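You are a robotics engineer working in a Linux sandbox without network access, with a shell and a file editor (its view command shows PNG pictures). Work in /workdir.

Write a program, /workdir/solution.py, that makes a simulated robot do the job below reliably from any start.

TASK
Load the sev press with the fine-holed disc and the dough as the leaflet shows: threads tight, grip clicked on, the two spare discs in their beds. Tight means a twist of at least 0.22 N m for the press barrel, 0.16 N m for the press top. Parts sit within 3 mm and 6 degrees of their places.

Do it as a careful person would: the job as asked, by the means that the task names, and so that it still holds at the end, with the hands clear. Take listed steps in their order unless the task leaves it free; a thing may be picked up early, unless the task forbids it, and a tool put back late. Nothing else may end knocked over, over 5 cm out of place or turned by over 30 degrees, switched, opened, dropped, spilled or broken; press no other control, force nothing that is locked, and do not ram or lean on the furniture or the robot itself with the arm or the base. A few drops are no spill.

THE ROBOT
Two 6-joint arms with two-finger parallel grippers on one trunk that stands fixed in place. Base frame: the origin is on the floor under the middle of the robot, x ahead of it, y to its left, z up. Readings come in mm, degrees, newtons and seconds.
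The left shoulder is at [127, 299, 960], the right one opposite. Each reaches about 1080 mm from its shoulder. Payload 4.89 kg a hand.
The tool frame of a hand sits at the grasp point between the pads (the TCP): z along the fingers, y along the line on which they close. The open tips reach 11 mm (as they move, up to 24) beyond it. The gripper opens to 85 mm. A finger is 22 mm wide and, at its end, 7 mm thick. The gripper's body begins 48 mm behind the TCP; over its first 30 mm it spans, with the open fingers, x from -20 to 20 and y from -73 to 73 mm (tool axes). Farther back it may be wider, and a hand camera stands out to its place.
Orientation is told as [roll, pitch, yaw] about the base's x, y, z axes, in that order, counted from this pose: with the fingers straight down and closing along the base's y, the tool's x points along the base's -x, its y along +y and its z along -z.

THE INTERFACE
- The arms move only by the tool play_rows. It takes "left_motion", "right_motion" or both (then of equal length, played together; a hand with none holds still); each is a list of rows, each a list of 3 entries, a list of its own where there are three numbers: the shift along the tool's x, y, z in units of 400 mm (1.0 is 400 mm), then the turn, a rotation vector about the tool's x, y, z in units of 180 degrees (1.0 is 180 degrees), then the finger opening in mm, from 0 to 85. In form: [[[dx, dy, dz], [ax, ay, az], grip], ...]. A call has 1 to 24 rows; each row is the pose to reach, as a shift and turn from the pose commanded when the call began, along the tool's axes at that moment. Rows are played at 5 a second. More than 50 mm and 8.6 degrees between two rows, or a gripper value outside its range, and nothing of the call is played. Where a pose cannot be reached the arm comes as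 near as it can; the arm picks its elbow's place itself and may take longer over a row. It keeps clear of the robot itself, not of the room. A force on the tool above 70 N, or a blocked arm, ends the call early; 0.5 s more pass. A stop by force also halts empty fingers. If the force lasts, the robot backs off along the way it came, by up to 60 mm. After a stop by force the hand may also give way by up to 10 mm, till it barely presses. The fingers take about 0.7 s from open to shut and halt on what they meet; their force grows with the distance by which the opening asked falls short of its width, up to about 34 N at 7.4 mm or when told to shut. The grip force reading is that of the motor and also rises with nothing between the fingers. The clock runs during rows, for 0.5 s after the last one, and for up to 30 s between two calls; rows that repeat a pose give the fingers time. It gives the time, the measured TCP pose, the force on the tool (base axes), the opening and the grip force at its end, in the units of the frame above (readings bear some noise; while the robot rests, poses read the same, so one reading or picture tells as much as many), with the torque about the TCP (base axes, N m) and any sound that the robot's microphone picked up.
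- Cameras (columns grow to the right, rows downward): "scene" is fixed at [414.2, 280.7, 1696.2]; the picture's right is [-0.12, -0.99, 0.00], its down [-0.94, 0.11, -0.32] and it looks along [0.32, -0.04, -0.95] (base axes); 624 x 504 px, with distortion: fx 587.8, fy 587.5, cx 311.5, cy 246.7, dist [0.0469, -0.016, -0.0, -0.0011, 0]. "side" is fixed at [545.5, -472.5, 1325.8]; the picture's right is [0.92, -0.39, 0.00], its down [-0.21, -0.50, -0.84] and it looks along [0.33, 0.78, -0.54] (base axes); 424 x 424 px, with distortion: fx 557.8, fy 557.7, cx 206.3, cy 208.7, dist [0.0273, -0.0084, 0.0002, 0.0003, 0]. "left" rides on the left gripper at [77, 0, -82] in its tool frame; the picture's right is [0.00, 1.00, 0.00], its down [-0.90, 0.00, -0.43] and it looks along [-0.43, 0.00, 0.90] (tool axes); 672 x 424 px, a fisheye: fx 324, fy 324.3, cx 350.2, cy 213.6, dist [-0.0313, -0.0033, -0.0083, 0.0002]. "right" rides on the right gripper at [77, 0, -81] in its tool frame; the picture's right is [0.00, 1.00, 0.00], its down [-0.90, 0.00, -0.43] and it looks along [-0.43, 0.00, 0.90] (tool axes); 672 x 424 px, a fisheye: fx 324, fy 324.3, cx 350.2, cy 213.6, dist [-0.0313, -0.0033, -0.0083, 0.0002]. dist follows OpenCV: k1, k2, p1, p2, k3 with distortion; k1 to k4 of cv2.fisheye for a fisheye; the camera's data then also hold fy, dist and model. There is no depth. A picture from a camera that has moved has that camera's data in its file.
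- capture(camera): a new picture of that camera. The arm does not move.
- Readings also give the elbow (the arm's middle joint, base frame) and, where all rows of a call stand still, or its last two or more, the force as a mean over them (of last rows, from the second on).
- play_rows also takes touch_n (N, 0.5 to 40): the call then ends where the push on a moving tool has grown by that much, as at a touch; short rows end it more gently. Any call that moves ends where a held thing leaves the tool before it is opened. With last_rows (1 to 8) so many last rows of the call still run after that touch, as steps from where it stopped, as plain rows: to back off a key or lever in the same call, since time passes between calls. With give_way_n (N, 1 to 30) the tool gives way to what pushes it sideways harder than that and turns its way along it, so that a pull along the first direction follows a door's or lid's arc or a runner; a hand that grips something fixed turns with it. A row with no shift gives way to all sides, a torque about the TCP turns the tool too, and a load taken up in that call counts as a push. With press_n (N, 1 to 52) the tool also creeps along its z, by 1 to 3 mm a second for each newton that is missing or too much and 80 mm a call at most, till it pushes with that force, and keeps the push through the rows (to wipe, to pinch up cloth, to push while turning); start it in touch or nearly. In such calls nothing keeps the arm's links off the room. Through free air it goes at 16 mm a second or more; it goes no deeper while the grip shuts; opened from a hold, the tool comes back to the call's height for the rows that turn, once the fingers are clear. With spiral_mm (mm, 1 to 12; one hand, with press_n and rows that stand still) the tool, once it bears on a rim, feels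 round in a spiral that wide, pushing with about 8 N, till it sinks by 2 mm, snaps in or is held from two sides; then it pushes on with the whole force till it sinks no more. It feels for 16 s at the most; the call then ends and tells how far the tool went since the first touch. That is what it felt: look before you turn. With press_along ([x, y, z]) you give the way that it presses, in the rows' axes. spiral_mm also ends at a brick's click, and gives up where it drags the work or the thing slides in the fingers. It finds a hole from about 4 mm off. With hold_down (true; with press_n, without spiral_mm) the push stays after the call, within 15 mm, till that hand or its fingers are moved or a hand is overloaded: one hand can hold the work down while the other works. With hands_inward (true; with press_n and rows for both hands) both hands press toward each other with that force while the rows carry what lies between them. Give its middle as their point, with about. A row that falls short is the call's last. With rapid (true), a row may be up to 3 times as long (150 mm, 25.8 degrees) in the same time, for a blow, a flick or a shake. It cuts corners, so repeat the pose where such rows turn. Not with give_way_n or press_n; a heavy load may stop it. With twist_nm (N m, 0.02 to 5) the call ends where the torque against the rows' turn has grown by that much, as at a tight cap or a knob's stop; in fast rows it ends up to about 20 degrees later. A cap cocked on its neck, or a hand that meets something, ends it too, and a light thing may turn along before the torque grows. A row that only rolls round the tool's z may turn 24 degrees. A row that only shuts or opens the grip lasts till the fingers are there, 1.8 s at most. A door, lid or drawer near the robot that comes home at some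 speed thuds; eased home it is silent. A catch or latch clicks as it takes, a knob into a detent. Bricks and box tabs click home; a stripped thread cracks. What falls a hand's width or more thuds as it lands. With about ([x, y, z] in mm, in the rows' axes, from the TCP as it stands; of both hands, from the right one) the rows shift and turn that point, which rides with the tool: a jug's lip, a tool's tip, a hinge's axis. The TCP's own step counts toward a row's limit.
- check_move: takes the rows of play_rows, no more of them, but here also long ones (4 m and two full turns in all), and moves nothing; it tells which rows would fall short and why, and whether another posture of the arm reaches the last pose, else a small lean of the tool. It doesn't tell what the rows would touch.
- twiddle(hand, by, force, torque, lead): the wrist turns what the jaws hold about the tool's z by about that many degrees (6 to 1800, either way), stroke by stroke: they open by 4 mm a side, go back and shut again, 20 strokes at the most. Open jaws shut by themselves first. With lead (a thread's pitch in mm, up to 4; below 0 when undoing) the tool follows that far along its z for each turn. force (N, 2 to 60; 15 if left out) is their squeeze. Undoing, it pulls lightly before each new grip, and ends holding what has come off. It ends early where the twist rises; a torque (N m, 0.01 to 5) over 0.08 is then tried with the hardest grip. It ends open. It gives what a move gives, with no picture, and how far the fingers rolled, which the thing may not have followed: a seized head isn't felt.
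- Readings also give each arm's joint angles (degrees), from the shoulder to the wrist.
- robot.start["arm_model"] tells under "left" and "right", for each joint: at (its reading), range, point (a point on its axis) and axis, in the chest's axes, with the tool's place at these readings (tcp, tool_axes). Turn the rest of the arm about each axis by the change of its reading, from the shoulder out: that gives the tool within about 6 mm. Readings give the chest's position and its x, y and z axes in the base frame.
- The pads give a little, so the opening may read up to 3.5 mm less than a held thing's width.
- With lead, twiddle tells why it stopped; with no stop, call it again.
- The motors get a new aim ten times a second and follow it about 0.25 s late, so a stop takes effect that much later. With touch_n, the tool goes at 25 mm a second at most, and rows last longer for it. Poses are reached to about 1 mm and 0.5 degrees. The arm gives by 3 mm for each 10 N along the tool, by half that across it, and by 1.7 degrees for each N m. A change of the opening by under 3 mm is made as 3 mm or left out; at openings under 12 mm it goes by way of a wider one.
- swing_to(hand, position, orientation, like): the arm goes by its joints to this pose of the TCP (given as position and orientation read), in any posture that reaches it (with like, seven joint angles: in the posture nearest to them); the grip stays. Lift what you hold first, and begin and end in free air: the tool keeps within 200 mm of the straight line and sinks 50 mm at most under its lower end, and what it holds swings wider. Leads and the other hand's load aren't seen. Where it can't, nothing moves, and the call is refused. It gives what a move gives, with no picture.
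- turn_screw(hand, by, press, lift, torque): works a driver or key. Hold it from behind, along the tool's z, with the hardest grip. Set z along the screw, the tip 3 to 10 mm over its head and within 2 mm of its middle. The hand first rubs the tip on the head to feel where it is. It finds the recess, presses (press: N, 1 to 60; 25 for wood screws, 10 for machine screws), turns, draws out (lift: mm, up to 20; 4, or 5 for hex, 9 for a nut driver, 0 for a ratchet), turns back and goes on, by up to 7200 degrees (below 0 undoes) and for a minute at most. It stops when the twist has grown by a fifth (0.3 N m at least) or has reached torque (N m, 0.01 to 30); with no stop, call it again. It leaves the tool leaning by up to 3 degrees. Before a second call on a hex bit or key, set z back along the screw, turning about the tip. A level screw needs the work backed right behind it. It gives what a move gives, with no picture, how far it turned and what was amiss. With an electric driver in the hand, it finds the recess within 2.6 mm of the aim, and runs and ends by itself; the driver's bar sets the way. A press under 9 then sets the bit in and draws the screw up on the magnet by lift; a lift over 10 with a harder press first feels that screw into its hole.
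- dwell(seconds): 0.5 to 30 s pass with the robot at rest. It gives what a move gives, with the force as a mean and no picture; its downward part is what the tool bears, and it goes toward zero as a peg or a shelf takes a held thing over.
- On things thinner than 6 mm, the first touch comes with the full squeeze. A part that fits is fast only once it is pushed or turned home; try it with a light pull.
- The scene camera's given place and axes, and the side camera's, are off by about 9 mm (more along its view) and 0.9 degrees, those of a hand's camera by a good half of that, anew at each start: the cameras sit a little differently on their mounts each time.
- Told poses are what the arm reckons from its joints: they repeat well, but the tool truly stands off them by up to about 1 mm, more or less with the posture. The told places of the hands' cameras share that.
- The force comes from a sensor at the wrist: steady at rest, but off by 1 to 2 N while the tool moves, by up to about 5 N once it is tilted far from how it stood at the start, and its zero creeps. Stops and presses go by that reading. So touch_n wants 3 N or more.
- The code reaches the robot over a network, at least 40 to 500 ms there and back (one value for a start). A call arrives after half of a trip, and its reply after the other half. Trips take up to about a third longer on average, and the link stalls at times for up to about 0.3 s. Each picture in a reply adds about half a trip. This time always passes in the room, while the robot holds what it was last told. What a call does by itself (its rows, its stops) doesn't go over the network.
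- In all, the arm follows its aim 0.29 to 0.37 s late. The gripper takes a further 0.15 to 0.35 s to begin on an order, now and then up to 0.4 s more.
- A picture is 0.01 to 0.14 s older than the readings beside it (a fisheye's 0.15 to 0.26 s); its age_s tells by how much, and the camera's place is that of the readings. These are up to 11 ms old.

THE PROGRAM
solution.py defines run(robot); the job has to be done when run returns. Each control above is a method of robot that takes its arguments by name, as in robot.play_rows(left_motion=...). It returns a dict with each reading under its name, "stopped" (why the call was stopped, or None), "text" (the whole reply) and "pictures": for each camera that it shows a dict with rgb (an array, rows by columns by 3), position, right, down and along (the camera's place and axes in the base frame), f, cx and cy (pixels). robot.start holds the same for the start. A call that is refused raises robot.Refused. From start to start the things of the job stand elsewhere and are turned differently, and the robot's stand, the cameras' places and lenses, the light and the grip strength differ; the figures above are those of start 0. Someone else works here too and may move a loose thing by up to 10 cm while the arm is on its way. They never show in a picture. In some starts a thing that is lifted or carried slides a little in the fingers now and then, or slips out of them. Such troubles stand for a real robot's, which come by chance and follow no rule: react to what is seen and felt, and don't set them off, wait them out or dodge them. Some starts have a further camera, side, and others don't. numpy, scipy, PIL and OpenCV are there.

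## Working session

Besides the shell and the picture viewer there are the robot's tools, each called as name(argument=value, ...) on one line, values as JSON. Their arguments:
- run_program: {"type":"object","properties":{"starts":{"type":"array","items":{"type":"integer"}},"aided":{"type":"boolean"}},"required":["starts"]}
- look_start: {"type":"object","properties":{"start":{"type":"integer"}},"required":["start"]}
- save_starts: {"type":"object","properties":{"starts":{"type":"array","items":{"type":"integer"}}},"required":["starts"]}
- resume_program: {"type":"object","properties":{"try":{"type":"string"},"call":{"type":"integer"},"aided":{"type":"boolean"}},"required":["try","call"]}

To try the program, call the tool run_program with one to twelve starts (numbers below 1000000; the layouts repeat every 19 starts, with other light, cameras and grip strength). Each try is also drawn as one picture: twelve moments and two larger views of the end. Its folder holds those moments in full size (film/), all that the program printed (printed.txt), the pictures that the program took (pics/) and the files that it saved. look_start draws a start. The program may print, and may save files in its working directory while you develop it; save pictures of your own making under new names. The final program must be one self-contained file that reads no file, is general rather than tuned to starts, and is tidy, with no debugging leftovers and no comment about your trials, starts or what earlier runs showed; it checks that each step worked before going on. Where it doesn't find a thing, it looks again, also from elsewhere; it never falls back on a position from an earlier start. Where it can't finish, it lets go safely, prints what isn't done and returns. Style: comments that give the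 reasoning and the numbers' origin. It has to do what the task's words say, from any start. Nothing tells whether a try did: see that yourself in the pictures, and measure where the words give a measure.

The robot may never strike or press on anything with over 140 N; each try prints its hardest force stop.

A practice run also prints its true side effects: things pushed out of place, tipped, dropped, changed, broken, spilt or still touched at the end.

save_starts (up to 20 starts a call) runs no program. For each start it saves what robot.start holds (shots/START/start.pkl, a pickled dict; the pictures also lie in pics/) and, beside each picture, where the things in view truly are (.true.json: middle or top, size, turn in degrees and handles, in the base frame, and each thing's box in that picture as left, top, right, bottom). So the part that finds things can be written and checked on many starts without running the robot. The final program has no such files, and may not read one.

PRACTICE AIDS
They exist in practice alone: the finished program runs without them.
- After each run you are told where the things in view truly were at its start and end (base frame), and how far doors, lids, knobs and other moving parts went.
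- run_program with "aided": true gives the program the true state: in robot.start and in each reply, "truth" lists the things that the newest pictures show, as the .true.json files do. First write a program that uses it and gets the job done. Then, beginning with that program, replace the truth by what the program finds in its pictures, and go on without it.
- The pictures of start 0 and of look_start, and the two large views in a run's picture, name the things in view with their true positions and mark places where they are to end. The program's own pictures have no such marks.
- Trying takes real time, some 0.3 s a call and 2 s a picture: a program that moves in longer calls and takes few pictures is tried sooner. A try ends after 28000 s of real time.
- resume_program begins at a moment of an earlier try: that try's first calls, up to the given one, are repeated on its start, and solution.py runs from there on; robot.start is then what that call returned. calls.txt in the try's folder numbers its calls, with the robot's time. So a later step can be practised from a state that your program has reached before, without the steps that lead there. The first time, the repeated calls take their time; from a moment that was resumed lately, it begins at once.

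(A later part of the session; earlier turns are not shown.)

```bash
cd /workdir; cat src/f_scene.py src/h_job.py
```

```text
# ---------------------------------------------------------------- room for the hand

SHOULDER = vec(60, 420, 960)  # of the left arm; this and the links' lengths are from its arm_model
FULL_STRETCH = 812.0  # upper arm and forearm are 817 together
CAMERA_BOX = ((20, -25, -125), (102, 25, -72))
WRIST_RADIUS = 62.0


def wrist_joints(tool):
    """The middles of the left arm's three wrist joints, from the forearm out."""
    third = tool.of((0, 0, -242))
    x, y, _ = third - SHOULDER
    swing = np.arctan2(y, x) + np.arcsin(134 / max(np.hypot(x, y), 134))
    leftward = vec(-np.sin(swing), np.cos(swing), 0)
    second = third - 100 * unit(np.cross(tool.R[:, 2], leftward))
    return np.array([second + 134 * leftward, second, third])


def stretch(tool):
    return norm(wrist_joints(tool)[0] - SHOULDER)


def within_reach(tool):
    """The pose, drawn towards the shoulder as far as the arm's length asks."""
    while stretch(tool) > FULL_STRETCH:
        tool = tool.shifted(2 * unit((SHOULDER - tool.p) * (1, 1, 0)))
    return tool


def right_hand_on(point):
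    """The right tool's pose for holding an upright rod there from the side, if the arm is long enough.
    Tipped down a little, the hand reaches farther, but its fingers take up more of the rod."""
    mirrored = point * (1, -1, 1)  # the arms are mirror images
    x, y, _ = mirrored - SHOULDER
    yaw = np.degrees(np.arctan2(y, x))
    for lean in (75, 70):
        axes = tool_axes(yaw, lean)
        tool = Pose(mirrored - 15 * axes[:, 2], axes)
        if stretch(tool) < FULL_STRETCH:
            return Pose(tool.p * (1, -1, 1), tool_axes(-yaw, lean))
    return None


def surface(part):
    """Points 6 to 8 mm apart on the walls of the part's solids."""
    points = []
    for solid in part.solids:
        rim = cv2.convexHull(solid[:, :2].astype(np.float32))[:, 0]
        rim = np.vstack([rim, rim[:1]])
        length = np.r_[0, np.cumsum(norm(np.diff(rim, axis=0)))]
        x, y = (np.interp(np.arange(0, length[-1], 6), length, column) for column in rim.T)
        low, high = solid[:, 2].min(), solid[:, 2].max()
        points += [np.c_[x, y, np.full_like(x, z)] for z in np.linspace(low, high, int((high - low) / 8) + 2)]
    return np.vstack(points)


def over_stand(stand, points, margin=0.0):
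    return np.all(np.abs(stand.into(points)[..., :2]) < vec(STAND_LENGTH, STAND_WIDTH) / 2 + margin, -1)


class Scene:
    """What is known to stand where."""

    def __init__(self):
        self.table = TABLE_HEIGHT
        self.poses, self.points = {}, {}

    def note(self, part, pose):
        self.poses[part.name] = pose
        self.points[part.name] = pose.of(LEAFLET_FACE if part is LEAFLET else surface(part))

    def forget(self, part):
        self.poses.pop(part.name, None)
        self.points.pop(part.name, None)

    def shift_table(self, rise):
        self.table += rise
        self.poses = {name: pose.raised(rise) for name, pose in self.poses.items()}

    def obstacles(self, without=()):
        skipped = [part.name for part in without]
        return np.vstack([np.zeros((0, 3))] + [p for name, p in self.points.items() if name not in skipped])

    def update(self, views, parts):
        """Finds these parts anew. The best matches are taken first, and each claims its place."""
        found = []
        for part in parts:
            self.poses.pop(part.name, None)
            if not is_disc(part):
                for tilt in {0.0, LYING_TILT.get(part.name, 0.0)}:
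                    found += sightings(views, part, self.table, tilt)
        if any(map(is_disc, parts)):
            found += [*disc_sightings(views, self.table + POST_HEIGHT), *disc_sightings(views, self.table)]
        wanted, claimed = {part.name for part in parts}, []
        for _, part, pose in sorted(found, key=lambda sighting: -sighting[0]):
            place = middle(part, pose)
            on_stand = over_stand(self.poses["stand"], place)
            if part.name in wanted and not on_stand and all(norm((place - p)[:2]) > 35 for p, _ in claimed):
                wanted.remove(part.name)
                claimed.append((place, pose.of(body(part))))
                self.note(part, pose)
                if is_disc(part):  # its post stays when it goes
                    self.points.setdefault(f"post of the {part.name}", pose.of(circle(25, 0, corners=24)))
        # Whatever else is strongly coloured, such as folded clothes, is taken to be 45 mm high.
        for view, solid in itertools.product(views, [s for _, s in claimed] + [self.points["stand"]]):
            view.hide(solid)
        others = GRID[::4, ::4][table_map(views, self.table + 25, (-0.5, -0.4, 0.5, 0.6), (1, 0, 0, 1))[::4, ::4] > 0.8]
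        self.points["other things"] = np.vstack([others + (self.table + z) * UP for z in (15, 30, 45)])

    def clearance(self, tool, opening, obstacles, load=None):
        """The gap from the hand, its wrist and its load (points in the tool's axes) to the obstacles.
        The table counts too, but not for the fingertips."""
        bulk = [CAMERA_BOX] if load is None else [CAMERA_BOX, (load.min(0), load.max(0))]
        low, high = np.vstack([hand_boxes(opening), bulk]).transpose(1, 0, 2)
        near = tool.into(obstacles[norm(obstacles - tool.p) < 200])[:, None]
        wrist = wrist_joints(tool)
        wrist = np.vstack([wrist, (wrist[1:] + wrist[:-1]) / 2])
        return min(norm(near - np.clip(near, low, high)).min(initial=np.inf),
                   norm(obstacles[::3, None] - wrist).min(initial=np.inf) - WRIST_RADIUS,
                   tool.of(corners(np.array(bulk, float)))[..., 2].min() - self.table,
                   wrist[:, 2].min() - WRIST_RADIUS - self.table)

    def cost(self, tool, opening, obstacles, rise):
        """How awkward a pose is, from which the hand has to rise by so much: infinite if it won't do.
        Best is an upright, unturned hand with 25 mm of room, on an arm that is neither stretched nor
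        folded and doesn't stand out to the left of the table, where a wall may be."""
        wrist, reach = wrist_joints(tool), max(stretch(tool), stretch(tool.raised(rise)))
        last_joint = np.degrees(np.arccos(np.clip(unit(wrist[1] - wrist[2]) @ tool.R[:, 0], -1, 1)))
        if reach > FULL_STRETCH or stretch(tool) < 300 or max(last_joint, abs(tool.yaw)) > 162:
            return np.inf
        gap = self.clearance(tool, opening, obstacles)
        if gap < 1.5:
            return np.inf
        excess = max(0, reach - 785) + max(0, 380 - stretch(tool)) / 3 + max(0, wrist[0, 1] - 670)
        return 200 / min(gap, 25) + 0.6 * (180 - tool.tilt) + 0.03 * abs(tool.yaw) + 0.4 * excess

    def route(self, start, goal, opening, load=None):
        """Up, across and down, at the least height that leaves 15 mm of room."""
        obstacles = self.obstacles()
        lowest = max(start.p[2], goal.p[2])
        for z in np.arange(lowest, max(lowest, self.table + 330) + 1, 10):
            across = [within_reach(pose) for pose in line(start.at_height(z), goal.at_height(z), 28)]
            if all(self.clearance(pose, opening, obstacles, load) > 15 for pose in across):
                # Each corner is in twice, so that the arm doesn't cut it.
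                return line(start, across[0], 20)[1:] + across + line(across[-1], goal, 20)
        raise Trouble("there is no free way for the hand")


# ---------------------------------------------------------------- the job

# Heights above the ring's underside. Each thread first bears 6 mm (three turns) short of its seat.
THREAD_TRAVEL = 6.0
BARREL_SEAT = LIP_HEIGHT + DISC_HEIGHT
BARREL_RIM = BARREL_SEAT + BARREL_HEIGHT
PLUNGER_SEAT = BARREL_SEAT + DOUGH_HEIGHT
ROD_TIP = PLUNGER_SEAT + PLUNGER_HEIGHT
TOP_SKIRT, GRIP_SOCKET = 11.0, 12.5  # how far each goes over what it is put on
# Twice what counts as tight (0.22 and 0.16 N m), since the reading includes friction elsewhere.
BARREL_TORQUE, TOP_TORQUE = 0.5, 0.38
ROD_HOLD = BARREL_RIM - TOP_SKIRT + TOP_HEIGHT + 16  # where a 22 mm finger fits between top and grip

# `felt`: only the action can tell that it worked, by a torque or a click; the check then adds to that.
Step = namedtuple("Step", "name action check felt", defaults=(False,))


class Job(Worker):
    """The leaflet's steps. Each has an action, and a check that looks or feels whether it worked."""

    def in_stand(self, x, depth):
        return self.scene.poses["stand"] @ upright((x, 0, STAND_HEIGHT - depth))

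    def in_press(self, height):
        return self.scene.poses["ring"].raised(height)

    # ---- checks

    def measure(self, part, seat, buried=0.0):
        """Close views of a seat, and the part's pose and match in them."""
        self.scene.points["seat"] = seat.of(surface(part))
        views = self.inspect(seat.p + body(part)[:, 2].max() * UP)
        del self.scene.points["seat"]
        return views, *fit(views, above(part, buried), seat, SHIFT, (8, 5, 3, 2, 2))

    def accept(self, part, pose):
        if part in self.loose:
            self.loose.remove(part)
            self.fitted.append(part)
        self.scene.note(part, pose)
        return True

    def sits(self, part, seat, buried=0.0):
        """Whether the part is seen at its seat. The next part is aimed at this one's axis."""
        _, pose, match = self.measure(part, seat, buried)
        if match < 0.5 or abs(pose.p[2] - seat.p[2]) > 2.2 or norm(pose.p - seat.p) > 4:
            return False
        self.accept(part, pose.at_height(seat.p[2]))
        self.scene.note(RING, pose.at_height(self.scene.poses["ring"].p[2]))
        return True

    def disc_seat(self, kind):
        """The disc's pose in its seat, and the height of the rim round it."""
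        if kind in BED_X:
            return self.in_stand(BED_X[kind], BED_DEPTH), self.in_stand(0, 0).p[2]
        return self.in_press(LIP_HEIGHT), self.in_press(RING_HEIGHT).p[2]

    def disc_sits(self, kind):
        """Whether the disc lies flat in its seat. One that rides on the rim, and so is 2 mm higher at its
        middle, is nudged in."""
        disc, (seat, rim) = DISCS[kind], self.disc_seat(kind)
        for _ in range(3):
            views, pose, match = self.measure(disc, seat)
            read, _, likeness = max((read_disc(view, pose) for view in views), key=lambda guess: guess[2])
            if match < 0.5 or read is not disc or likeness < 0.35 or brassiness(views, pose) < 0.48:
                return False
            if pose.p[2] - seat.p[2] < 1.3:
                return self.accept(disc, seat)
            self.centre_disc(seat.at_height(rim).p, pose.p - seat.p)
        return False

    def dough_sits(self):
        """Whether the barrel's mouth is free and the dough's upper end shows down the bore."""
        if not self.sits(BARREL, self.in_press(BARREL_SEAT), RING_HEIGHT - BARREL_SEAT):
            return False
        yaw = self.hand.pose.yaw
        view = self.look_at(self.in_press(BARREL_RIM).p - 60 * tool_axes(yaw)[:, 0], yaw)
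        end = Part("dough's end", [circle(19.5, DOUGH_HEIGHT - 1)])
        pose, match = fit([view], end, self.in_press(BARREL_SEAT), SLIDE, (4, 3, 2))
        return "dough" not in self.scene.poses and self.dropped and self.accept(DOUGH, self.in_press(BARREL_SEAT))

    # ---- actions

    def lay_disc(self, kind):
        """The jaws don't fit in a seat with the disc, so they stop over the rim and let it down from
        there. They open no wider than the seat, and so guide it."""
        hand, (seat, rim) = self.hand, self.disc_seat(kind)
        target = self.fetch(DISCS[kind], seat.at_height(rim + 2), 30)
        tool = self.carry(target, 25).at_height(rim + tip_reach(hand.width))
        hand.move(tool.raised(5), step=5)
        hand.settle(tool.raised(1), self.in_hand.p, within=0.45)
        self.release(hand.width + 3.2)
        hand.lift(10)

    def centre_disc(self, point, offset):
        """Shuts the jaws to the seat's width, just over its rim, along the way that the disc is off."""
        hand, yaw = self.hand, wrap(np.degrees(np.arctan2(-offset[0], offset[1])), 180)
        tool = Pose(point + (tip_reach(50) + 0.7) * UP, tool_axes(yaw))
        hand.opening = 70
        self.travel(tool.raised(20))
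        hand.move(tool, step=3, touch_n=3)
        hand.open_to(50)
        hand.open_to(56)

    def seat_ring(self):
        target = self.fetch(RING, self.in_stand(POCKET_X, POCKET_DEPTH), 35)
        self.insert(self.carry(target, 30), POCKET_DEPTH)
        self.release(self.hand.width + 10)

    def set_barrel(self):
        target = self.fetch(BARREL, self.in_press(BARREL_SEAT + THREAD_TRAVEL), 35)
        self.insert(self.carry(target, 30), RING_HEIGHT - BARREL_SEAT - THREAD_TRAVEL)
        self.release(jaw_gap(HOLDS["barrel"]))

    def load_dough(self):
        # The rim would wedge the tips shut on the dough, so they stop 4 mm above it.
        self.dropped = False
        depth = HOLDS["dough"].height - HOLDS["dough"].past - 7
        target = self.fetch(DOUGH, self.in_press(BARREL_RIM - depth), depth + 20)
        self.insert(self.carry(target, depth + 20), depth)
        self.release(50)
        self.dropped = True

    def load_plunger(self):
        hand = self.hand
        target = self.fetch(PLUNGER, self.in_press(BARREL_RIM - 2), 22)
        tool = self.carry(target, 22)
        self.insert(tool, 2.4)
        # Below the bore's chamfer it is a push fit. The arm gives under that push, so it takes a few tries.
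        goal = tool.p[2] + 2 - (BARREL_RIM - PLUNGER_SEAT)
        for _ in range(5):
            hand.lower_to(goal - 1.5, force=25, step=3)
            if hand.pose.p[2] < goal:
                break
        hand.lift(np.clip(hand.force[2] / 2, 0, 8))
        self.release(40)

    def set_top(self):
        bearing = BARREL_RIM - TOP_SKIRT + THREAD_TRAVEL
        to_tip = ROD_TIP - bearing
        target = self.fetch(TOP, self.in_press(bearing), to_tip + 16)
        tool = self.carry(target, to_tip + 16)
        self.insert(tool.raised(to_tip - TOP_SKIRT - 10), 10)
        self.hand.lower_to(tool.p[2] + 9, step=4)
        self.insert(tool, TOP_SKIRT - THREAD_TRAVEL)
        self.release(jaw_gap(HOLDS["top"]))

    def set_grip(self):
        target = self.fetch(GRIP, self.in_press(ROD_TIP - GRIP_SOCKET), GRIP_SOCKET + 16)
        self.insert(self.carry(target, GRIP_SOCKET + 16), GRIP_SOCKET)
        self.release(jaw_gap(HOLDS["grip"]))

    def click_grip(self):
        """The click takes more force than the plunger's fit and the dough bear, so the right hand holds
        the rod against it. If the rod is beyond that arm's reach, the stand is slid nearer for the while."""
        home, shift = self.scene.poses["stand"], self.shift_into_reach()
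        if norm(shift):
            self.push_stand(shift)
            if not self.sits(GRIP, self.in_press(ROD_TIP - GRIP_SOCKET)):
                raise Trouble("the grip is not on the rod")
        self.press_grip_home()
        if norm(shift):
            self.push_stand(-shift)

    def shift_into_reach(self):
        """The shortest free slide of the stand that brings the rod within the right arm's reach."""
        stand, rod = self.scene.poses["stand"], self.in_press(ROD_HOLD).p
        if right_hand_on(rod):
            return np.zeros(3)
        others = self.scene.obstacles(self.fitted)
        others = others[~over_stand(stand, others, 5)]
        for distance, way in itertools.product(range(12, 120, 4), [*stand.R.T[:2], *-stand.R.T[:2]]):
            # The push may fall 8 mm short, as the arm gives and the stand turns.
            if right_hand_on(rod + (distance - 8) * way) and not over_stand(stand, others - distance * way).any():
                return distance * way
        raise Trouble("the right hand cannot reach the rod")

    def press_grip_home(self):
        left, right = self.hand, self.right
        tool = right_hand_on(self.in_press(ROD_HOLD).p)
        if not tool:
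            raise Trouble("the right hand cannot reach the rod")
        before, rest = tool.shifted(-70 * tool.R[:, 2]), right.aim
        self.feel_top(self.in_press(ROD_TIP - GRIP_SOCKET + GRIP_HEIGHT).p)
        lowest, left.sounds = left.pose.p[2] - 7, []  # the plunger springs back by 5 mm, no more
        right.opening = 40
        try:
            if right.move(before, step=30, sweep=6) or right.move(tool, step=4, touch_n=8):
                raise Trouble("the right hand met something")
            right.open_to(0)
            if abs(right.width - HOLDS["plunger"].width) > 3:
                raise Trouble("the right hand missed the rod")
            # An arm gives half as much across its tool as along it, so these steps keep the rod still.
            while not left.sounds and left.pose.p[2] > lowest and left.force[2] < 50:
                reply = left.robot.play_rows(left_motion=left.rows([left.aim.raised(-1.5)] * 3),
                                             right_motion=right.rows([right.aim.raised(0.55)] * 3))
                left.read(reply)
                right.read(reply)
        finally:
            right.open_to(40)
            left.lift(left.force[2] / 1.5 + 25)
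            right.move(before, step=8)
            right.move(rest, step=30, sweep=6)
        if not left.sounds:
            raise Trouble("the grip does not click")

    # ---- the order

    def steps(self):
        def disc(kind):
            return lambda: self.lay_disc(kind), lambda: self.disc_sits(kind)

        def at(part, height, buried=0.0):
            return lambda: self.sits(part, self.in_press(height), buried)

        top_seat, grip_seat = BARREL_RIM - TOP_SKIRT, ROD_TIP - GRIP_SOCKET
        return [
            Step("finding the stand", self.calibrate, lambda: True, True),
            Step("star disc into its bed", *disc("star")),
            Step("slotted disc into its bed", *disc("slotted")),
            Step("ring into the stand", self.seat_ring,
                 lambda: self.sits(RING, self.in_stand(POCKET_X, POCKET_DEPTH), POCKET_DEPTH)),
            Step("fine-holed disc into the ring", *disc("fine-holed")),
            Step("barrel into the ring", self.set_barrel, at(BARREL, BARREL_SEAT + THREAD_TRAVEL, 7)),
            Step("barrel screwed tight", lambda: self.screw_on(BARREL, BARREL_TORQUE), at(BARREL, BARREL_SEAT, 13), True),
            Step("dough into the barrel", self.load_dough, self.dough_sits),
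            Step("plunger onto the dough", self.load_plunger, at(PLUNGER, PLUNGER_SEAT, 6)),
            Step("top over the rod", self.set_top, at(TOP, top_seat + THREAD_TRAVEL)),
            Step("top screwed tight", lambda: self.screw_on(TOP, TOP_TORQUE), at(TOP, top_seat), True),
            Step("grip onto the rod", self.set_grip, at(GRIP, grip_seat)),
            Step("grip clicked on", self.click_grip, at(GRIP, grip_seat - 1), True)]

    def attempt(self, step):
        """Up to four tries. The check follows trouble too: a part may have slipped into its very seat."""
        for _ in range(4):
            try:
                step.action()
            except (Trouble, self.hand.robot.Refused) as trouble:
                print(f"{step.name}: {trouble}")
                self.let_go()
                if step.felt:
                    continue
            if step.check():
                return True
            print(f"{step.name}: not in place yet")
        return False


def run(robot):
    job = Job(robot)
    job.right.move(Pose(vec(480, -330, 1080), tool_axes(0)), step=40)  # beside its shoulder, out of the way
    steps = job.steps()
    while steps and job.attempt(steps[0]):
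        steps.pop(0)
    with contextlib.suppress(Trouble):
        job.travel(Pose(vec(600, 400, job.scene.table + 300), tool_axes(0)))
    print("Not done: " + "; ".join(step.name for step in steps) if steps else "The sev press is loaded.")
```

```bash
cd /workdir; cat src/g_work.py
```

```text
# ---------------------------------------------------------------- taking, carrying and fitting

# How a part is held: the jaws' reading, the height on the part's axis that comes between the pads,
# and how far the tips reach past that point.
Hold = namedtuple("Hold", "width height past")
HOLDS = {"ring": Hold(56.3, 14.5, 4),  # by its round neck, clear of the six-sided foot
         "barrel": Hold(49.5, 90, 15),  # any deeper, and its rim would meet the knuckles
         "dough": Hold(33, 48, 10),
         "plunger": Hold(12, 97, 12),
         "top": Hold(57.3, 12, 2.5),  # barely, since the rod comes up through it towards the palm
         "grip": Hold(41.6, 25, 10),
         **{disc.name: Hold(48.8, 1.2, 3.2) for disc in DISCS.values()}}
LYING_HOLDS = {"barrel": Hold(49.5, 66, 8), "dough": Hold(33, 38, 8),
               "plunger": Hold(12, 62, 7), "grip": Hold(41.6, 25, 8)}
Grasp = namedtuple("Grasp", "hold yaw lean flipped")

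# Places for the TCP from which the camera sees the table's working area, 300 mm above it.
VIEWPOINTS = [((700, 400), 0, 0), ((700, 100), 0, 0), ((870, 130), 0, 10), ((880, 400), 0, 5)]
OTHER_VIEWPOINTS = [((790, 440), -70, -10), ((780, 230), -70, -5), ((760, 100), 70, -5), ((760, 440), 70, 0)]
# Where a part that has caught on a rim is tried next; the seats have about 0.9 mm of play.
FEELING_OFFSETS = np.vstack([np.zeros(3), circle(1.0, 0, corners=6), circle(2.0, 0, corners=12)])
PITCH = 2.0  # of both threads
LOADED_STAND_CENTRE = (-25, 0, 14)  # the press, in the pocket, weighs nearly as much as the stand


def end_for_end(part, pose):
    """A part whose ends are alike, described with the other end as its underside."""
    return pose @ Pose(body(part)[:, 2].max() * UP, turn(vec(180, 0, 0)))


def jaw_gap(hold):
    """The opening with which the jaws go round a part; the dough is 7 mm wider than it reads."""
    return hold.width + (14 if hold.width > 40 else 24)


def heading(pose):
    return np.degrees(np.arctan2(pose.R[1, 2], pose.R[0, 2]))


def fingertips_at(point, yaw, lean):
    """The tool's pose that puts the tips of the shut fingers at the point."""
    axes = tool_axes(yaw, lean)
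    return Pose(point - tip_reach(0) * axes[:, 2], axes)


class Worker:
    """The left hand's skills."""

    def __init__(self, robot):
        self.hand, self.right, self.scene = Hand(robot, "left"), Hand(robot, "right"), Scene()
        self.loose = [*DISCS.values(), RING, BARREL, DOUGH, PLUNGER, TOP, GRIP]
        self.fitted = [STAND]
        self.held = None  # the part in the hand
        self.in_hand = self.taken_from = None  # its pose in the tool's axes, and where it stood

    # ---- moving and looking

    def travel(self, goal):
        hand = self.hand
        load = self.in_hand.of(body(self.held)) if self.held else None
        stopped = hand.play(self.scene.route(hand.pose, goal, max(hand.width, hand.opening), load))
        if stopped or norm(hand.pose.p - goal.p) > 8:
            raise Trouble(f"the hand did not arrive ({stopped})")

    def look_at(self, point, yaw, height=45.0):
        """A picture with the open hand at least so high over the point, and higher if things are in the way."""
        tool = within_reach(Pose(point + height * UP, tool_axes(yaw)))
        while self.scene.clearance(tool, 85, self.scene.obstacles()) < 18:
            tool = within_reach(tool.raised(8))
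        self.hand.opening = 85
        self.travel(tool)
        return self.hand.look()

    def overview(self, viewpoints, height=300.0):
        views = []
        for (x, y), yaw, lean in viewpoints:
            self.travel(within_reach(Pose(vec(x, y, self.scene.table + height), tool_axes(yaw, lean))))
            self.hand.opening = 85
            views.append(self.hand.look())
        return views

    def inspect(self, point):
        """Two close views from unlike sides, beginning with the nearer."""
        return [self.look_at(point, yaw) for yaw in sorted((-60, 60), key=lambda a: abs(a - self.hand.pose.yaw))]

    def survey(self, part):
        """Looks the table over for the loose parts; from other sides too, if this one is missing."""
        for viewpoints in (VIEWPOINTS, OTHER_VIEWPOINTS):
            views = self.overview(viewpoints)
            self.follow_stand(views)
            self.scene.update(views, self.loose)
            if part.name in self.scene.poses:
                return
        raise Trouble(f"the {part.name} is not to be seen")

    def follow_stand(self, views):
        """Notes where the stand and all in it are, if it has been moved by more than such views err."""
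        old = self.scene.poses["stand"]
        for view, part in itertools.product(views, self.fitted[1:]):
            view.hide(self.scene.poses[part.name].of(body(part)))
        pose, match = locate(views, STAND, old)
        if match < LEAST_MATCH:
            guesses = likely_places(views, STAND, resting(STAND, self.scene.table), 3)
            pose, match = max((locate(views, STAND, g) for g in guesses if abs(wrap(g.yaw - old.yaw)) < 90),
                              key=lambda found: found[1], default=(old, 0))
        if match < 0.5:
            raise Trouble("the stand is not where it was")
        if norm(pose.p - old.p) > 2.5 or abs(wrap(pose.yaw - old.yaw)) > 2:
            self.move_stand(pose)

    def move_stand(self, pose):
        change = pose @ self.scene.poses["stand"].inverse()
        for part in self.fitted:
            self.scene.note(part, change @ self.scene.poses[part.name])

    def calibrate(self):
        """Fits the stand and the camera's mount together. Views with the hand turned both ways show the
        mount's shift, views from two heights its tilt. The high ones also tell where it is safe to go low.
        Sight hardly tells the table's height from the camera's, so that is felt."""
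        self.hand.mount[:6] = 0
        far = self.overview(VIEWPOINTS)
        try:
            stand = find_stand(far)
        except Trouble:
            far = self.overview(OTHER_VIEWPOINTS)
            stand = find_stand(far)
        x, y, _ = stand.p
        views = self.overview([((x, y + 17), 90, 0), ((x - 40, y), 0, 20), ((x, y - 17), -90, 0)], 200)
        stand, match = calibrate_roughly(far + views, stand)
        if match < 0.75:
            raise Trouble("the views of the stand disagree")
        self.scene.table = stand.p[2]
        self.scene.note(STAND, stand)
        self.scene.update(far, [*self.loose, LEAFLET])
        views += [self.look_at(stand.p + STAND_HEIGHT * UP, yaw, 55) for yaw in (-90, 90, 0)]
        flat_spot = stand.of((np.mean([*BED_X.values()]), 32, STAND_HEIGHT))
        stand = stand.at_height(self.feel_top(flat_spot) - STAND_HEIGHT)
        self.hand.lift(25)
        # The stand's outer edges are rounded; its recesses are sharp.
        stand, match = fit(views, STAND._replace(solids=[]), stand, SLIDE_SPIN, (8, 6, 4, 3, 2, 2), calibrate=True)
        if match < 0.7:
            raise Trouble("the views of the stand disagree")
        self.scene.shift_table(stand.p[2] - self.scene.table)
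        self.scene.note(STAND, stand)

    # ---- taking a part

    def tool_for(self, part, pose, grasp):
        """The tool's pose for a grasp. Over a lying part the yaw counts from its axis."""
        hold, lean, yaw = grasp.hold, np.radians(grasp.lean), grasp.yaw
        if is_lying(pose):
            yaw = wrap(yaw + heading(pose))
        point = (end_for_end(part, pose) if grasp.flipped else pose).of((0, 0, hold.height))
        corner = hold.past * np.cos(lean) + 11 * abs(np.sin(lean))  # of a tip, below that point
        if not is_lying(pose):
            point[2] += corner - hold.past
        point[2] = max(point[2], self.scene.table + 0.5 + corner)
        axes = tool_axes(yaw, grasp.lean)
        return Pose(point - (tip_reach(hold.width) - hold.past) * axes[:, 2], axes)

    def plan(self, part, grasps, targets, rise, receivers=()):
        """The least awkward pair of a grasp and one of the (penalty, pose) at which the part may end."""
        pose, opening = self.scene.poses[part.name], jaw_gap(grasps[0].hold)
        round_part, round_target = self.scene.obstacles([part]), self.scene.obstacles([part, *receivers])
        tools = [self.tool_for(part, pose, grasp) for grasp in grasps]
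        costs = [self.scene.cost(tool, opening, round_part, 45) for tool in tools]
        least, best = np.inf, None
        for index in np.argsort(costs):
            if costs[index] + 8 >= least:  # no pose costs less than 8
                break
            grasp = grasps[index]
            tool_on_part = (end_for_end(part, pose) if grasp.flipped else pose).inverse() @ tools[index]
            for penalty, target in targets:
                total = costs[index] + penalty + self.scene.cost(target @ tool_on_part, opening, round_target, rise)
                if total < least:
                    least, best = total, (grasp, target)
        if best is None:
            raise Trouble(f"there is no room to take the {part.name}")
        return best

    def take(self, part, grasp):
        """Looks at the part from just above, since it may have been moved, and then grips it."""
        hand, pose = self.hand, self.scene.poses[part.name]
        tool = self.tool_for(part, pose, grasp)
        hover = tool.at_height(self.scene.points[part.name][:, 2].max() + 42)
        while self.scene.clearance(within_reach(hover), 85, self.scene.obstacles()) < 8:
            hover = hover.raised(8)
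        hand.opening = 85
        self.travel(within_reach(hover))
        view = hand.look()
        pose, match = locate([view], part, pose)
        if is_disc(part):
            read, pose, likeness = read_disc(view, pose)
            match = match if read is part and likeness > 0.4 else 0.0
        if match < LEAST_MATCH:
            self.scene.poses.pop(part.name)
            raise Trouble(f"the {part.name} is not where it was")
        self.scene.note(part, pose)
        tool = self.tool_for(part, pose, grasp)
        hand.opening = jaw_gap(grasp.hold)
        hand.move(within_reach(tool.at_height(hand.pose.p[2])), step=2)
        if hand.move(tool.raised(4), step=5, touch_n=5):
            raise Trouble(f"the hand met something over the {part.name}")
        hand.move(tool)
        self.grip(part, grasp.hold)
        self.taken_from = end_for_end(part, pose) if grasp.flipped else pose
        in_hand = hand.pose.inverse() @ self.taken_from
        self.in_hand = in_hand.shifted(in_hand.of((0, 0, grasp.hold.height)) * (0, -1, 0))  # the jaws centre it
        self.held = part
        self.scene.forget(part)
        if hand.lift(12):
            raise Trouble(f"the {part.name} did not come up")

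    def grip(self, part, hold):
        hand = self.hand
        if part is DOUGH:  # it weighs under 1 N and dents from 7 N on; each mm adds about 2 N
            for opening in hold.width + vec(0.5, -0.5, -1.5):
                hand.open_to(opening + 5)  # the jaws make no change under 3 mm
                hand.open_to(opening)
                if hand.squeeze > 3.3:
                    break
        else:
            hand.open_to(hold.width - 9)  # 7.4 mm short gives the full force
        if abs(hand.width - hold.width) > 3.5 or hand.squeeze < 2:
            raise Trouble(f"the jaws missed the {part.name}")

    def fetch(self, part, seat, rise):
        """Takes the part in a way that suits its seat. Gives the seat, turned as the part will be."""
        if part.name not in self.scene.poses:
            self.survey(part)
        if is_lying(self.scene.poses[part.name]):
            self.stand_up(part)
        leans = (0,) if is_disc(part) else (0, 10, 20, 30)  # leaning lengthens the reach by 4 mm a degree
        grasps = [Grasp(HOLDS[part.name], yaw, lean, False) for yaw in range(-150, 151, 10) for lean in leans]
        targets = [(0, seat.spun(angle)) for angle in range(0, 360, part.period or 20)]
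        grasp, target = self.plan(part, grasps, targets, rise, self.fitted)
        self.take(part, grasp)
        return target

    def stand_up(self, part):
        """Takes a lying part with the hand leaning one way and sets it on end by leaning the other way."""
        here = middle(part, self.scene.poses[part.name])
        # A part may lie over the table's edge. What is between the things on it is table for sure.
        hull = cv2.convexHull(np.array([p.mean(0)[:2] for name, p in self.scene.points.items()
                                        if name in self.scene.poses], np.float32))
        others = self.scene.obstacles([part])
        others = others[others[:, 2] < self.scene.table + 50, :2]
        spots = GRID[::10, ::10, :2].reshape(-1, 2)
        spots = [spot for spot in spots[np.argsort(norm(spots - here[:2]))]
                 if cv2.pointPolygonTest(hull, tuple(spot), True) > 8 and norm(others - spot).min() > 42]
        targets = [(0.05 * norm(spot - here[:2]), upright((*spot, self.scene.table), yaw))
                   for spot in spots[:24:4] for yaw in range(0, 360, 30)]
        grasps = [Grasp(LYING_HOLDS[part.name], yaw, lean, flipped) for yaw in (0, 180)
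                  for lean in (-55, -45, -30, 30) for flipped in {False, LYING_TILT[part.name] == 90}]
        grasp, target = self.plan(part, grasps, targets, 60)
        self.take(part, grasp)
        tool = self.carry(target, 22)
        self.hand.move(tool.raised(5), step=5)
        if not self.hand.lower_to(tool.p[2] - 6):
            raise Trouble(f"the {part.name} found no table under it")
        self.scene.note(part, upright((*(self.hand.pose @ self.in_hand).p[:2], self.scene.table)))
        self.release(jaw_gap(grasp.hold))

    # ---- putting it in

    def carry(self, target, height):
        """Brings the held part over its target and looks whether it has slid in the jaws. Gives the
        tool's pose that puts it at the target."""
        hand, part = self.hand, self.held
        self.travel(within_reach(target.raised(height) @ self.in_hand.inverse()))
        if hand.squeeze < 1.5 or part is not DOUGH and hand.width < hand.opening + 3:
            raise Trouble(f"the {part.name} has slipped out")
        view = hand.look()
        self.check_hold(view)
        if over_stand(self.scene.poses["stand"], target.p):
            view.hide((hand.pose @ self.in_hand).of(body(part)))
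            stand = self.scene.poses["stand"]
            self.follow_stand([view])
            if self.scene.poses["stand"] is not stand:
                raise Trouble("the stand has been moved")
        return target @ self.in_hand.inverse()

    def check_hold(self, view):
        hand, part = self.hand, self.held
        believed = hand.pose @ self.in_hand
        freedoms = np.vstack([np.c_[hand.pose.R.T, np.zeros((3, 3))], np.r_[0, 0, 0, hand.pose.R[:, 1]]])
        seen, match = fit([view], part, believed, freedoms, (3, 2, 2))
        return believed, seen, match

    def insert(self, tool, depth):
        """Lowers the held part into a seat of that depth, till the tool is at this pose. Where it catches
        on the rim, it is lifted and tried a little aside: rubbing would drag the light stand along."""
        hand = self.hand
        for offset in FEELING_OFFSETS:
            hand.settle(tool.raised(depth + 3).shifted(offset), self.in_hand.p)
            met = hand.lower_to(tool.p[2] - 3)
            if hand.pose.p[2] - tool.p[2] < depth / 2:
                return met
            hand.lift(3)
        raise Trouble(f"the {self.held.name} does not go in")

    def release(self, opening):
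        self.hand.open_to(opening)
        self.held = None

    def let_go(self):
        """After trouble: puts what is still held back where it stood, and opens the jaws."""
        hand, part = self.hand, self.held
        if part and hand.squeeze > 1.5 and (part is DOUGH or hand.width > hand.opening + 3):
            tool = self.taken_from @ self.in_hand.inverse()
            with contextlib.suppress(Trouble):
                self.travel(within_reach(tool.raised(22)))
            hand.lower_to(tool.p[2] - 3, step=2)
            self.scene.note(part, self.taken_from)
        self.release(hand.width + 12)

    def screw_on(self, part, torque):
        """Turns a part that rests on its thread clockwise till it is tight."""
        hand, hold = self.hand, HOLDS[part.name]
        tool = self.tool_for(part, self.scene.poses[part.name], Grasp(hold, 150, 0, False))
        hand.opening = jaw_gap(hold)
        self.travel(within_reach(tool.at_height(hand.pose.p[2])))
        if hand.move(tool.raised(3), step=5, touch_n=5):
            raise Trouble(f"the hand met something over the {part.name}")
        for _ in range(8):  # three turns seat it, and it may take one more to catch the thread
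            hand.settle(tool)
            self.grip(part, hold)
            height = hand.pose.p[2]
            # The thread runs at 0.04 N m; a regrip alone changes the reading by up to 0.1.
            seated = hand.move(hand.aim.spun(-250), sweep=6, press_n=5, twist_nm=0.14)
            tool = tool.raised(-np.clip(height - hand.pose.p[2], 0, PITCH * 250 / 360))
            tight = seated and self.tighten(torque)
            hand.open_to(jaw_gap(hold))
            hand.lift(3)  # takes back the push
            if tight:
                return
        raise Trouble(f"the {part.name} does not tighten")

    def tighten(self, torque):
        """Turns on in small steps and reads the torque at rest. It climbs slowly over the last 25
        degrees of a thread, then by 0.1 N m a degree."""
        hand = self.hand
        while hand.torque[2] < torque and hand.pose.yaw > -155:
            angle = -4 if hand.torque[2] < 0.18 else -1.5
            hand.play([hand.aim.spun(angle / 2)] + [hand.aim.spun(angle)] * 2)
        return hand.torque[2] >= torque

    def feel_top(self, point):
        """Sets the shut fingertips on what should end at this point. Gives the height at which they meet it."""
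        hand = self.hand
        tools = [fingertips_at(point, 0, lean) for lean in (0, 3, 6)]
        tool = next((t for t in tools if stretch(t.raised(10)) < FULL_STRETCH), tools[-1])
        self.travel(within_reach(tool.raised(32)))
        hand.open_to(0)
        if not hand.move(tool.raised(6), step=5, touch_n=3) and not hand.lower_to(tool.p[2] - 8):
            raise Trouble("the fingers met nothing")
        return hand.pose.p[2] - tool.p[2] + point[2]

    def push_stand(self, shift):
        """Slides the stand along one of its axes with the shut fingers. They push towards its centre of
        weight, so that it hardly turns."""
        hand, scene, stand, way = self.hand, self.scene, self.scene.poses["stand"], unit(shift)
        inward = np.round(way @ stand.R)
        face = stand.of(np.where(inward, -inward * (STAND_LENGTH, STAND_WIDTH, 0) / 2, LOADED_STAND_CENTRE))
        tools = [fingertips_at(face - 24 * way, yaw, lean)
                 for yaw in range(-150, 151, 15) for lean in range(-30, 31, 15)]
        near, far = scene.obstacles() - 10 * way, scene.obstacles(self.fitted) - shift
        costs = [scene.cost(tool, 0, np.vstack([near, far]), 40) for tool in tools]
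        if min(costs) == np.inf:
            raise Trouble("there is no room to push the stand")
        tool = tools[np.argmin(costs)]
        self.travel(within_reach(tool.at_height(hand.pose.p[2])))
        hand.open_to(0)
        self.travel(tool.raised(30))
        if hand.lower_to(tool.p[2], force=5, step=4) or not hand.move(tool.shifted(25 * way), step=2, touch_n=3):
            raise Trouble("the fingers did not come to the stand's side")
        hand.move(hand.aim.shifted(shift), step=2.5)
        self.move_stand(stand.shifted(shift))
        hand.move(hand.aim.shifted(-15 * way), step=4)
        self.follow_stand(self.inspect(stand.p + shift + 150 * UP))
```

```bash
cd /workdir; cat dev/lg.py; cat dev/trace.py; cat dev/x.sh; cat dev/xbase.py; ls runs | tail -10; ls runs/027_start27
```

```text
import sys,re,glob
# usage: lg.py run [first step regex] [last step regex]
L=open(glob.glob(f'/workdir/runs/{sys.argv[1]}/log.txt')[0]).read().split('\n')
a=sys.argv[2] if len(sys.argv)>2 else ''; b=sys.argv[3] if len(sys.argv)>3 else a
on=not a; seen=False; out=[]
for l in L:
    if l.startswith('====='):
        if a and seen and not re.search(b,l): break
        if a and re.search(a,l): on=True
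        if on and a and re.search(b,l): seen=True
    if not on or re.match(r'\[\d+\] look<',l): continue
    l=re.sub(r' +',' ',l).replace('[ ','[').replace(' ]',']').replace('<fetch','').replace(' 0.0s','')
    l=re.sub(r'capture (#\d+).*',r'\1',l)
    m=re.match(r'\[\d+\] (settle|tighten|travel<look_at|travel<overview)',l)
    if m and m.group(1).startswith('travel') and 'STOP' not in l and 'HEARD' not in l: continue
    if m and out and re.match(r'\[\d+\] '+m.group(1),out[-1]) and 'HEARD' not in out[-1]: l+=' +'+'+'*out[-1].count('+'); out.pop()
    out.append(l[:200])
print('\n'.join(out))


# ======== development tracer (not part of the final program)
import pickle,traceback,sys,time
np.set_printoptions(precision=1,suppress=True,linewidth=250)
LOG=open('log.txt','w'); _print=print
def log(*a): _print(*a,file=LOG,flush=True)
def print(*a): log('PRINT',*a); _print(*[str(x)[:110] for x in a])
TN={'ring':'six-sided ring','barrel':'press barrel','dough':'potato dough roll','top':'press top','grip':'wooden palm grip','stand':'sev press stand'}
def fmt(x):
    if isinstance(x,Pose): return '<%s y%.1f t%.1f>'%(x.p,x.yaw,x.tilt)
    if isinstance(x,Part): return x.name
    if isinstance(x,Grasp): return 'G(%d,%d,%d)'%(x.yaw,x.lean,x.flipped)
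    if isinstance(x,(float,np.floating)): return '%.2f'%x
    if isinstance(x,tuple): return '('+' '.join(map(fmt,x))+')'
    if isinstance(x,list): return '[%d]'%len(x)
    if isinstance(x,(View,Worker,Scene,Hand)) or callable(x): return ''
    return str(x)
class Spy:
    def __init__(s,robot):
        s._r=robot; s.start=robot.start; s.Refused=robot.Refused; s.D=[]; s.last=robot.start; s.n=0; s.T={}
    def __getattr__(s,k):
        def f(**kw):
            r=getattr(s._r,k)(**kw); s.n+=1
            fr=sys._getframe(1); names=[]
            while fr and len(names)<7: names.append(fr.f_code.co_name); fr=fr.f_back
            who='<'.join([n for n in names if n not in('play','move','w','<lambda>','attempt')][:2])
            if k=='capture':
                T={t['name']:t for t in r.get('truth') or []}
                pic=dict(r['pictures'][kw['camera']]); pic['png']=cv2.imencode('.png',np.asarray(pic.pop('rgb'),np.uint8))[1]
                J=JOB[0]
                s.D.append(dict(n=s.n,who=who,cam=kw['camera'],pic=pic,read={a:b for a,b in s.last.items() if a.startswith('left')},truth=T,mount=J.hand.mount.copy(),held=J.held and J.held.name,in_hand=J.in_hand and tuple(J.in_hand),poses={a:tuple(b) for a,b in J.scene.poses.items()},step=STEP[0]))
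                log('[%d] capture #%d'%(s.n,len(s.D)-1),who)
                for n,t in T.items():
                    o=s.T.get(n)
                    if 'shirt' not in n and o and (norm(vec(*o['centre'])-t['centre'])>1.8 or abs(o['tilt']-t['tilt'])>1): log('      TRUE',n,t['centre'],t['yaw'],t['tilt'],t['foot_top_z']); s.T[n]=t
                    s.T.setdefault(n,t)
            elif 'left_position' in r:
                s.last=r
                if 'right_motion' in kw: log('   R',vec(*r['right_position']),'F',vec(*r['right_ft_force']),'w',r['right_grip_width'],r['right_grip_force'],'elbow',r['right_joint angles'][3])
                log('[%d]'%s.n,who,vec(*r['left_position']),vec(*r['left_orientation']),'F',vec(*r['left_ft_force']),'T',r['left_wrist_torque'][2],'w',r['left_grip_width'],r['left_grip_force'],('HEARD '+str(r['heard'])) if r.get('heard') else '',('touch' if 'changed by as much' in r['stopped'] else 'STOP '+r['stopped']) if r.get('stopped') else '')
            return r
        return f
JOB=[None]; STEP=['']; QUIET=[0]
def traced(f,name,quiet=False):
    def w(*a,**k):
        if a and isinstance(a[0],Worker): JOB[0]=a[0]
        if name=='attempt': STEP[0]=a[1].name; log('=====',a[1].name,'t=%.0f'%a[0].hand.robot.last['time'])
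        t=time.process_time(); QUIET[0]+=quiet
        try: r=f(*a,**k)
        finally: QUIET[0]-=quiet
        if not QUIET[0] and name!='attempt': log('   >',name,' '.join(fmt(x) for x in a if not(isinstance(x,np.ndarray) and x.ndim>1)),'->',fmt(r),'%.1fs'%(time.process_time()-t))
        if name=='update':
            for n,p in a[0].poses.items(): log('        ',n,fmt(p))
        if name=='calibrate': log('   mount',a[0].hand.mount.round(2).tolist())
        return r
    return w
for _c,_ns in ((Job,'attempt calibrate plan check_hold insert screw_on feel_top shift_into_reach push_stand'),):
    for _n in _ns.split():
        if hasattr(_c,_n): setattr(_c,_n,traced(getattr(_c,_n),_n,_n=='check_hold'))
Scene.update=traced(Scene.update,'update',True)
for _n,_q in (('fit',0),('locate',1),('find_stand',1),('read_disc',0),('brassiness',0),('calibrate_roughly',1)): globals()[_n]=traced(globals()[_n],_n,_q)
_run=run
def run(robot):
    robot=Spy(robot)
    try: _run(robot)
    except Exception: log(traceback.format_exc()); _print(traceback.format_exc()[-700:])
    pickle.dump(robot.D,open('D.pkl','wb'))
cd /workdir; cat src/[a-h]_*.py dev/xbase.py dev/$1.py > solution.py; python3 -m py_compile solution.py
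np.set_printoptions(precision=1,suppress=True,linewidth=250)
def tr(robot,names=('potato dough roll','plunger','wooden palm grip'),cam='left'):
    T={t['name']:t for t in robot.capture(camera=cam).get('truth') or []}
    return [(T[n]['foot_top_z']) if n in T else None for n in names]
def st(h): return '%s F%s T%s w%.1f %.1f %s %s'%(h.pose.p,h.force,h.torque.round(2).tolist(),h.width,h.squeeze,h.reply.get('heard') or '',(h.reply.get('stopped') or '')[:60])
023_start20
024_start24
025_start24
026_start24
027_start19
027_start22
027_start27
027_start30
027_start31
027_start37
D.pkl
calls.txt
film
film.png
log.txt
pics
printed.txt
solution.py
```

```bash
cd /workdir; for k in 27 22 19 37 31; do echo "=== $k"; grep -n "dough" runs/027_start$k/log.txt | head -8 | cut -c1-200; done
```

```text
=== 27
31:         dough <[755.8  43.6 739.9] y-0.0 t0.0>
290:===== dough into the barrel t=443
291:   > plan  dough [124] [18] 51 [6] -> (G(0,0,0) <[822.8 284.7 840.2] y0.2 t0.0>) 0.2s
295:   > locate [1] dough <[755.8  43.6 739.4] y-0.0 t0.0> -> (<[756.   43.7 739.4] y-0.0 t0.0> 0.91) 0.0s
305:PRINT dough into the barrel: the jaws missed the dough
317:   > fit [1] dough's end <[822.6 284.8 766.2] y-99.8 t0.0> (4 3 2) -> (<[821.  284.6 766.2] y-99.8 t0.0> 0.33) 0.0s
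318:PRINT dough into the barrel: not in place yet
319:   > plan  dough [124] [18] 51 [6] -> (G(0,0,0) <[822.6 284.8 840.2] y0.2 t0.0>) 0.2s
=== 22
30:         dough <[621.9 164.5 741. ] y-0.0 t0.0>
291:===== dough into the barrel t=402
292:   > plan  dough [124] [18] 51 [6] -> (G(0,0,0) <[866.7 216.4 840.7] y2.8 t0.0>) 0.1s
296:   > locate [1] dough <[621.9 164.5 739.9] y-0.0 t0.0> -> (<[621.9 164.6 739.9] y-0.0 t0.0> 0.97) 0.0s
302:PRINT dough into the barrel: the jaws missed the dough
314:   > fit [1] dough's end <[866.7 216.1 766.7] y122.8 t0.0> (4 3 2) -> (<[865.9 217.9 766.7] y122.8 t0.0> 0.20) 0.0s
315:PRINT dough into the barrel: not in place yet
316:   > plan  dough [124] [18] 51 [6] -> (G(0,0,0) <[866.7 216.1 840.7] y2.8 t0.0>) 0.1s
=== 19
31:         dough <[966.4 -13.6 739.2] y-0.0 t0.0>
177:         dough <[966.6 -13.3 738.9] y-0.0 t0.0>
200:         dough <[966.5 -13.1 738.9] y-0.0 t0.0>
324:         dough <[650.4 419.  759.2] y73.3 t90.0>
455:===== dough into the barrel t=728
456:   > plan  dough [16] [72] 60 -> (G(0,30,1) <[680.  420.  738.9] y-150.0 t0.0>) 0.7s
461:   > locate [1] dough <[650.4 419.  759.2] y73.3 t90.0> -> (<[654.4 412.8 759.2] y76.9 t90.0> 0.06) 0.0s
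462:PRINT dough into the barrel: the dough is not where it was
=== 37
31:         dough <[884.9  77.6 740.8] y-0.0 t0.0>
286:===== dough into the barrel t=385
287:   > plan  dough [124] [18] 51 [6] -> (G(0,0,0) <[896.2 302.2 840.1] y5.0 t0.0>) 0.1s
291:   > locate [1] dough <[884.9  77.6 739.3] y-0.0 t0.0> -> (<[885.4  77.6 739.3] y-0.0 t0.0> 0.93) 0.0s
301:      TRUE potato dough roll [897.0, 302.0, 922.0] 87.0 0 [892.0, 952.0]
312:      TRUE potato dough roll [897.0, 302.0, 797.0] 82.0 0 [767.0, 827.0]
320:   > fit [1] dough's end <[896.  302.4 766.1] y-95.0 t0.0> (4 3 2) -> (<[895.7 302.4 766.1] y-95.0 t0.0> 0.83) 0.0s
321:===== plunger onto the dough t=430
=== 31
37:         dough <[652.6 197.8 739. ] y-0.0 t0.0>
431:===== dough into the barrel t=648
432:   > plan  dough [124] [18] 51 [6] -> (G(0,0,0) <[882.8 345.  839.8] y8.0 t0.0>) 0.1s
436:   > locate [1] dough <[652.6 197.8 739. ] y-0.0 t0.0> -> (<[652.6 197.6 739. ] y-0.0 t0.0> 0.92) 0.0s
446:      TRUE potato dough roll [883.0, 345.0, 922.0] -137.0 0 [892.0, 952.0]
457:      TRUE potato dough roll [884.0, 345.0, 797.0] -134.0 0 [767.0, 827.0]
465:   > fit [1] dough's end <[882.8 345.1 765.8] y-92.0 t0.0> (4 3 2) -> (<[882.9 346.  765.8] y-92.0 t0.0> 0.93) 0.0s
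466:===== plunger onto the dough t=698
```

```bash
cd /workdir; sed -n 292,305p runs/027_start27/log.txt | cut -c1-260; echo; sed -n 293,302p runs/027_start22/log.txt | cut -c1-260; echo; sed -n 288,300p runs/027_start37/log.txt | cut -c1-260; echo; grep -n "grip<take" runs/027_start19/log.txt | tail -12 | cut -c1-260; sed -n 209,220p runs/027_start27/calls.txt | cut -c1-300
```

```text
[206] travel<take [755.8  43.3 841.5] [0.2 0.  0. ] F [-0.2 -0.4 -0.5] T 0.0 w 84.8 0.1  
[207] look<take [755.9  43.3 841.7] [ 0.2 -0.1  0. ] F [-0.3 -0.3 -0.1] T 0.0 w 84.8 0.0  
[208] capture #34 look<take
   > locate [1] dough <[755.8  43.6 739.4] y-0.0 t0.0> -> (<[756.   43.7 739.4] y-0.0 t0.0> 0.91) 0.0s
[209] take<fetch [755.9  43.3 841.6] [ 0.2 -0.1  0. ] F [-0.1 -0.5 -0.2] T 0.0 w 56.8 0.1  
[210] take<fetch [756.1  43.5 804.6] [ 0.2 -0.1  0. ] F [-0.1 -0.2 -0.6] T -0.02 w 56.8 0.1  
[211] take<fetch [756.2  43.9 800.7] [ 0.2 -0.1  0. ] F [0.  0.  0.4] T -0.02 w 56.8 0.1  
[212] open_to<grip [756.2  43.9 800.7] [-0.3  0.   0. ] F [ 0.1 -0.2  0.1] T -0.02 w 48.4 0.1  STOP stopped in row 2 (left hand): the held thing left the tool; the commanded pose is now the measured one
[213] open_to<grip [756.2  43.7 800.6] [-0.3  0.   0. ] F [-0.1 -0.3 -0.1] T -0.02 w 34.4 0.1  STOP stopped in row 2 (left hand): the held thing left the tool; the commanded pose is now the measured one
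[214] open_to<grip [756.3  43.7 800.8] [-0.3  0.   0. ] F [-0.1 -0.2 -0.1] T -0.02 w 37.6 0.0  
[215] open_to<grip [756.3  43.7 800.9] [-0.3  0.   0. ] F [-0.1 -0.2  0.3] T -0.01 w 32.8 0.5  
[216] open_to<grip [756.3  43.7 800.9] [-0.3  0.   0. ] F [-0.2 -0.5 -0.1] T -0.02 w 36.8 0.0  
[217] open_to<grip [756.2  43.7 800.3] [-0.3  0.   0. ] F [-0.1 -0.3  0.2] T -0.01 w 32.0 1.3  STOP stopped in row 2 (left hand): the held thing left the tool; the commanded pose is now the measured one
PRINT dough into the barrel: the jaws missed the dough

[207] travel<take [621.4 165.5 842.2] [ 0.2  0.  -0.3] F [0.3 0.4 0.2] T 0.0 w 85.3 0.1  
[208] look<take [621.3 165.5 842.3] [ 0.1 -0.1 -0.3] F [0.2 0.4 0.1] T 0.0 w 85.3 0.1  
[209] capture #34 look<take
   > locate [1] dough <[621.9 164.5 739.9] y-0.0 t0.0> -> (<[621.9 164.6 739.9] y-0.0 t0.0> 0.97) 0.0s
[210] take<fetch [621.4 165.5 842.3] [ 0.1 -0.1 -0.3] F [0.3 0.5 0.4] T 0.0 w 57.2 0.2  
[211] take<fetch [621.7 165.5 804.9] [ 0.1 -0.1 -0.3] F [0.4 0.1 0.5] T 0.0 w 57.2 0.1  
[212] take<fetch [621.9 164.7 801.1] [ 0.2 -0.1 -0.3] F [0.4 0.  0.4] T -0.01 w 57.2 0.1  
[213] open_to<grip [622.  164.7 801.3] [ 0.1 -0.1  0. ] F [ 0.3 -0.1  0.6] T 0.0 w 38.5 0.8  
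[214] open_to<grip [622.  164.7 801. ] [ 0.1 -0.1  0. ] F [-0.3  0.3  2.4] T 0.0 w 36.7 10.0  STOP stopped in row 2 (left hand): the held thing left the tool; the commanded pose is now the measured one
PRINT dough into the barrel: the jaws missed the dough

[203] travel<take [884.6  77.5 842. ] [ 0.1  0.  -0.1] F [0.3 0.5 0. ] T 0.02 w 85.3 0.0  
[204] look<take [884.8  77.6 842.3] [ 0.1 -0.1 -0.1] F [ 0.4  0.4 -0.1] T 0.02 w 85.3 0.1  
[205] capture #34 look<take
   > locate [1] dough <[884.9  77.6 739.3] y-0.0 t0.0> -> (<[885.4  77.6 739.3] y-0.0 t0.0> 0.93) 0.0s
[206] take<fetch [885.8  77.4 842.3] [ 0.1 -0.1 -0.1] F [0.3 0.2 0.3] T 0.0 w 57.2 0.0  
[207] take<fetch [885.6  77.6 804.7] [ 0.1 -0.1 -0.1] F [ 0.4 -0.5  0.2] T 0.0 w 57.2 0.1  
[208] take<fetch [885.7  77.5 800.7] [ 0.1 -0.1 -0.1] F [0.4 0.4 0.2] T 0.02 w 57.2 0.0  
[209] open_to<grip [885.8  77.6 800.9] [ 0.1 -0.1 -0.1] F [0.8 1.  0.9] T 0.01 w 38.7 0.7  
[210] open_to<grip [885.7  77.5 800.5] [ 0.1 -0.1 -0.1] F [ 0.7 -0.1  1.2] T 0.01 w 34.3 3.9  
[211] lift<take [885.3  77.8 812.1] [ 0.1 -0.1 -0.1] F [-0.1  0.7 -0.6] T -0.03 w 34.3 3.6  
[212] travel<carry [896.3 302.3 952.6] [ 0.2 -0.1  5. ] F [ 0.8 -0.3 -1.5] T -0.01 w 34.3 3.9  
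[213] look<carry [896.3 302.1 952.5] [ 0.2 -0.1  5. ] F [ 0.9 -0.4 -1.5] T 0.0 w 34.3 3.4  
[214] capture #35 look<carry

209 451.4 s play_rows
210 453.9 s play_rows
211 455.1 s play_rows
212 457.2 s play_rows
213 459.1 s play_rows
214 461.1 s play_rows
215 462.6 s play_rows
216 464.6 s play_rows
217 467.0 s play_rows
218 468.7 s play_rows
219 473.2 s play_rows
220 474.4 s play_rows
```

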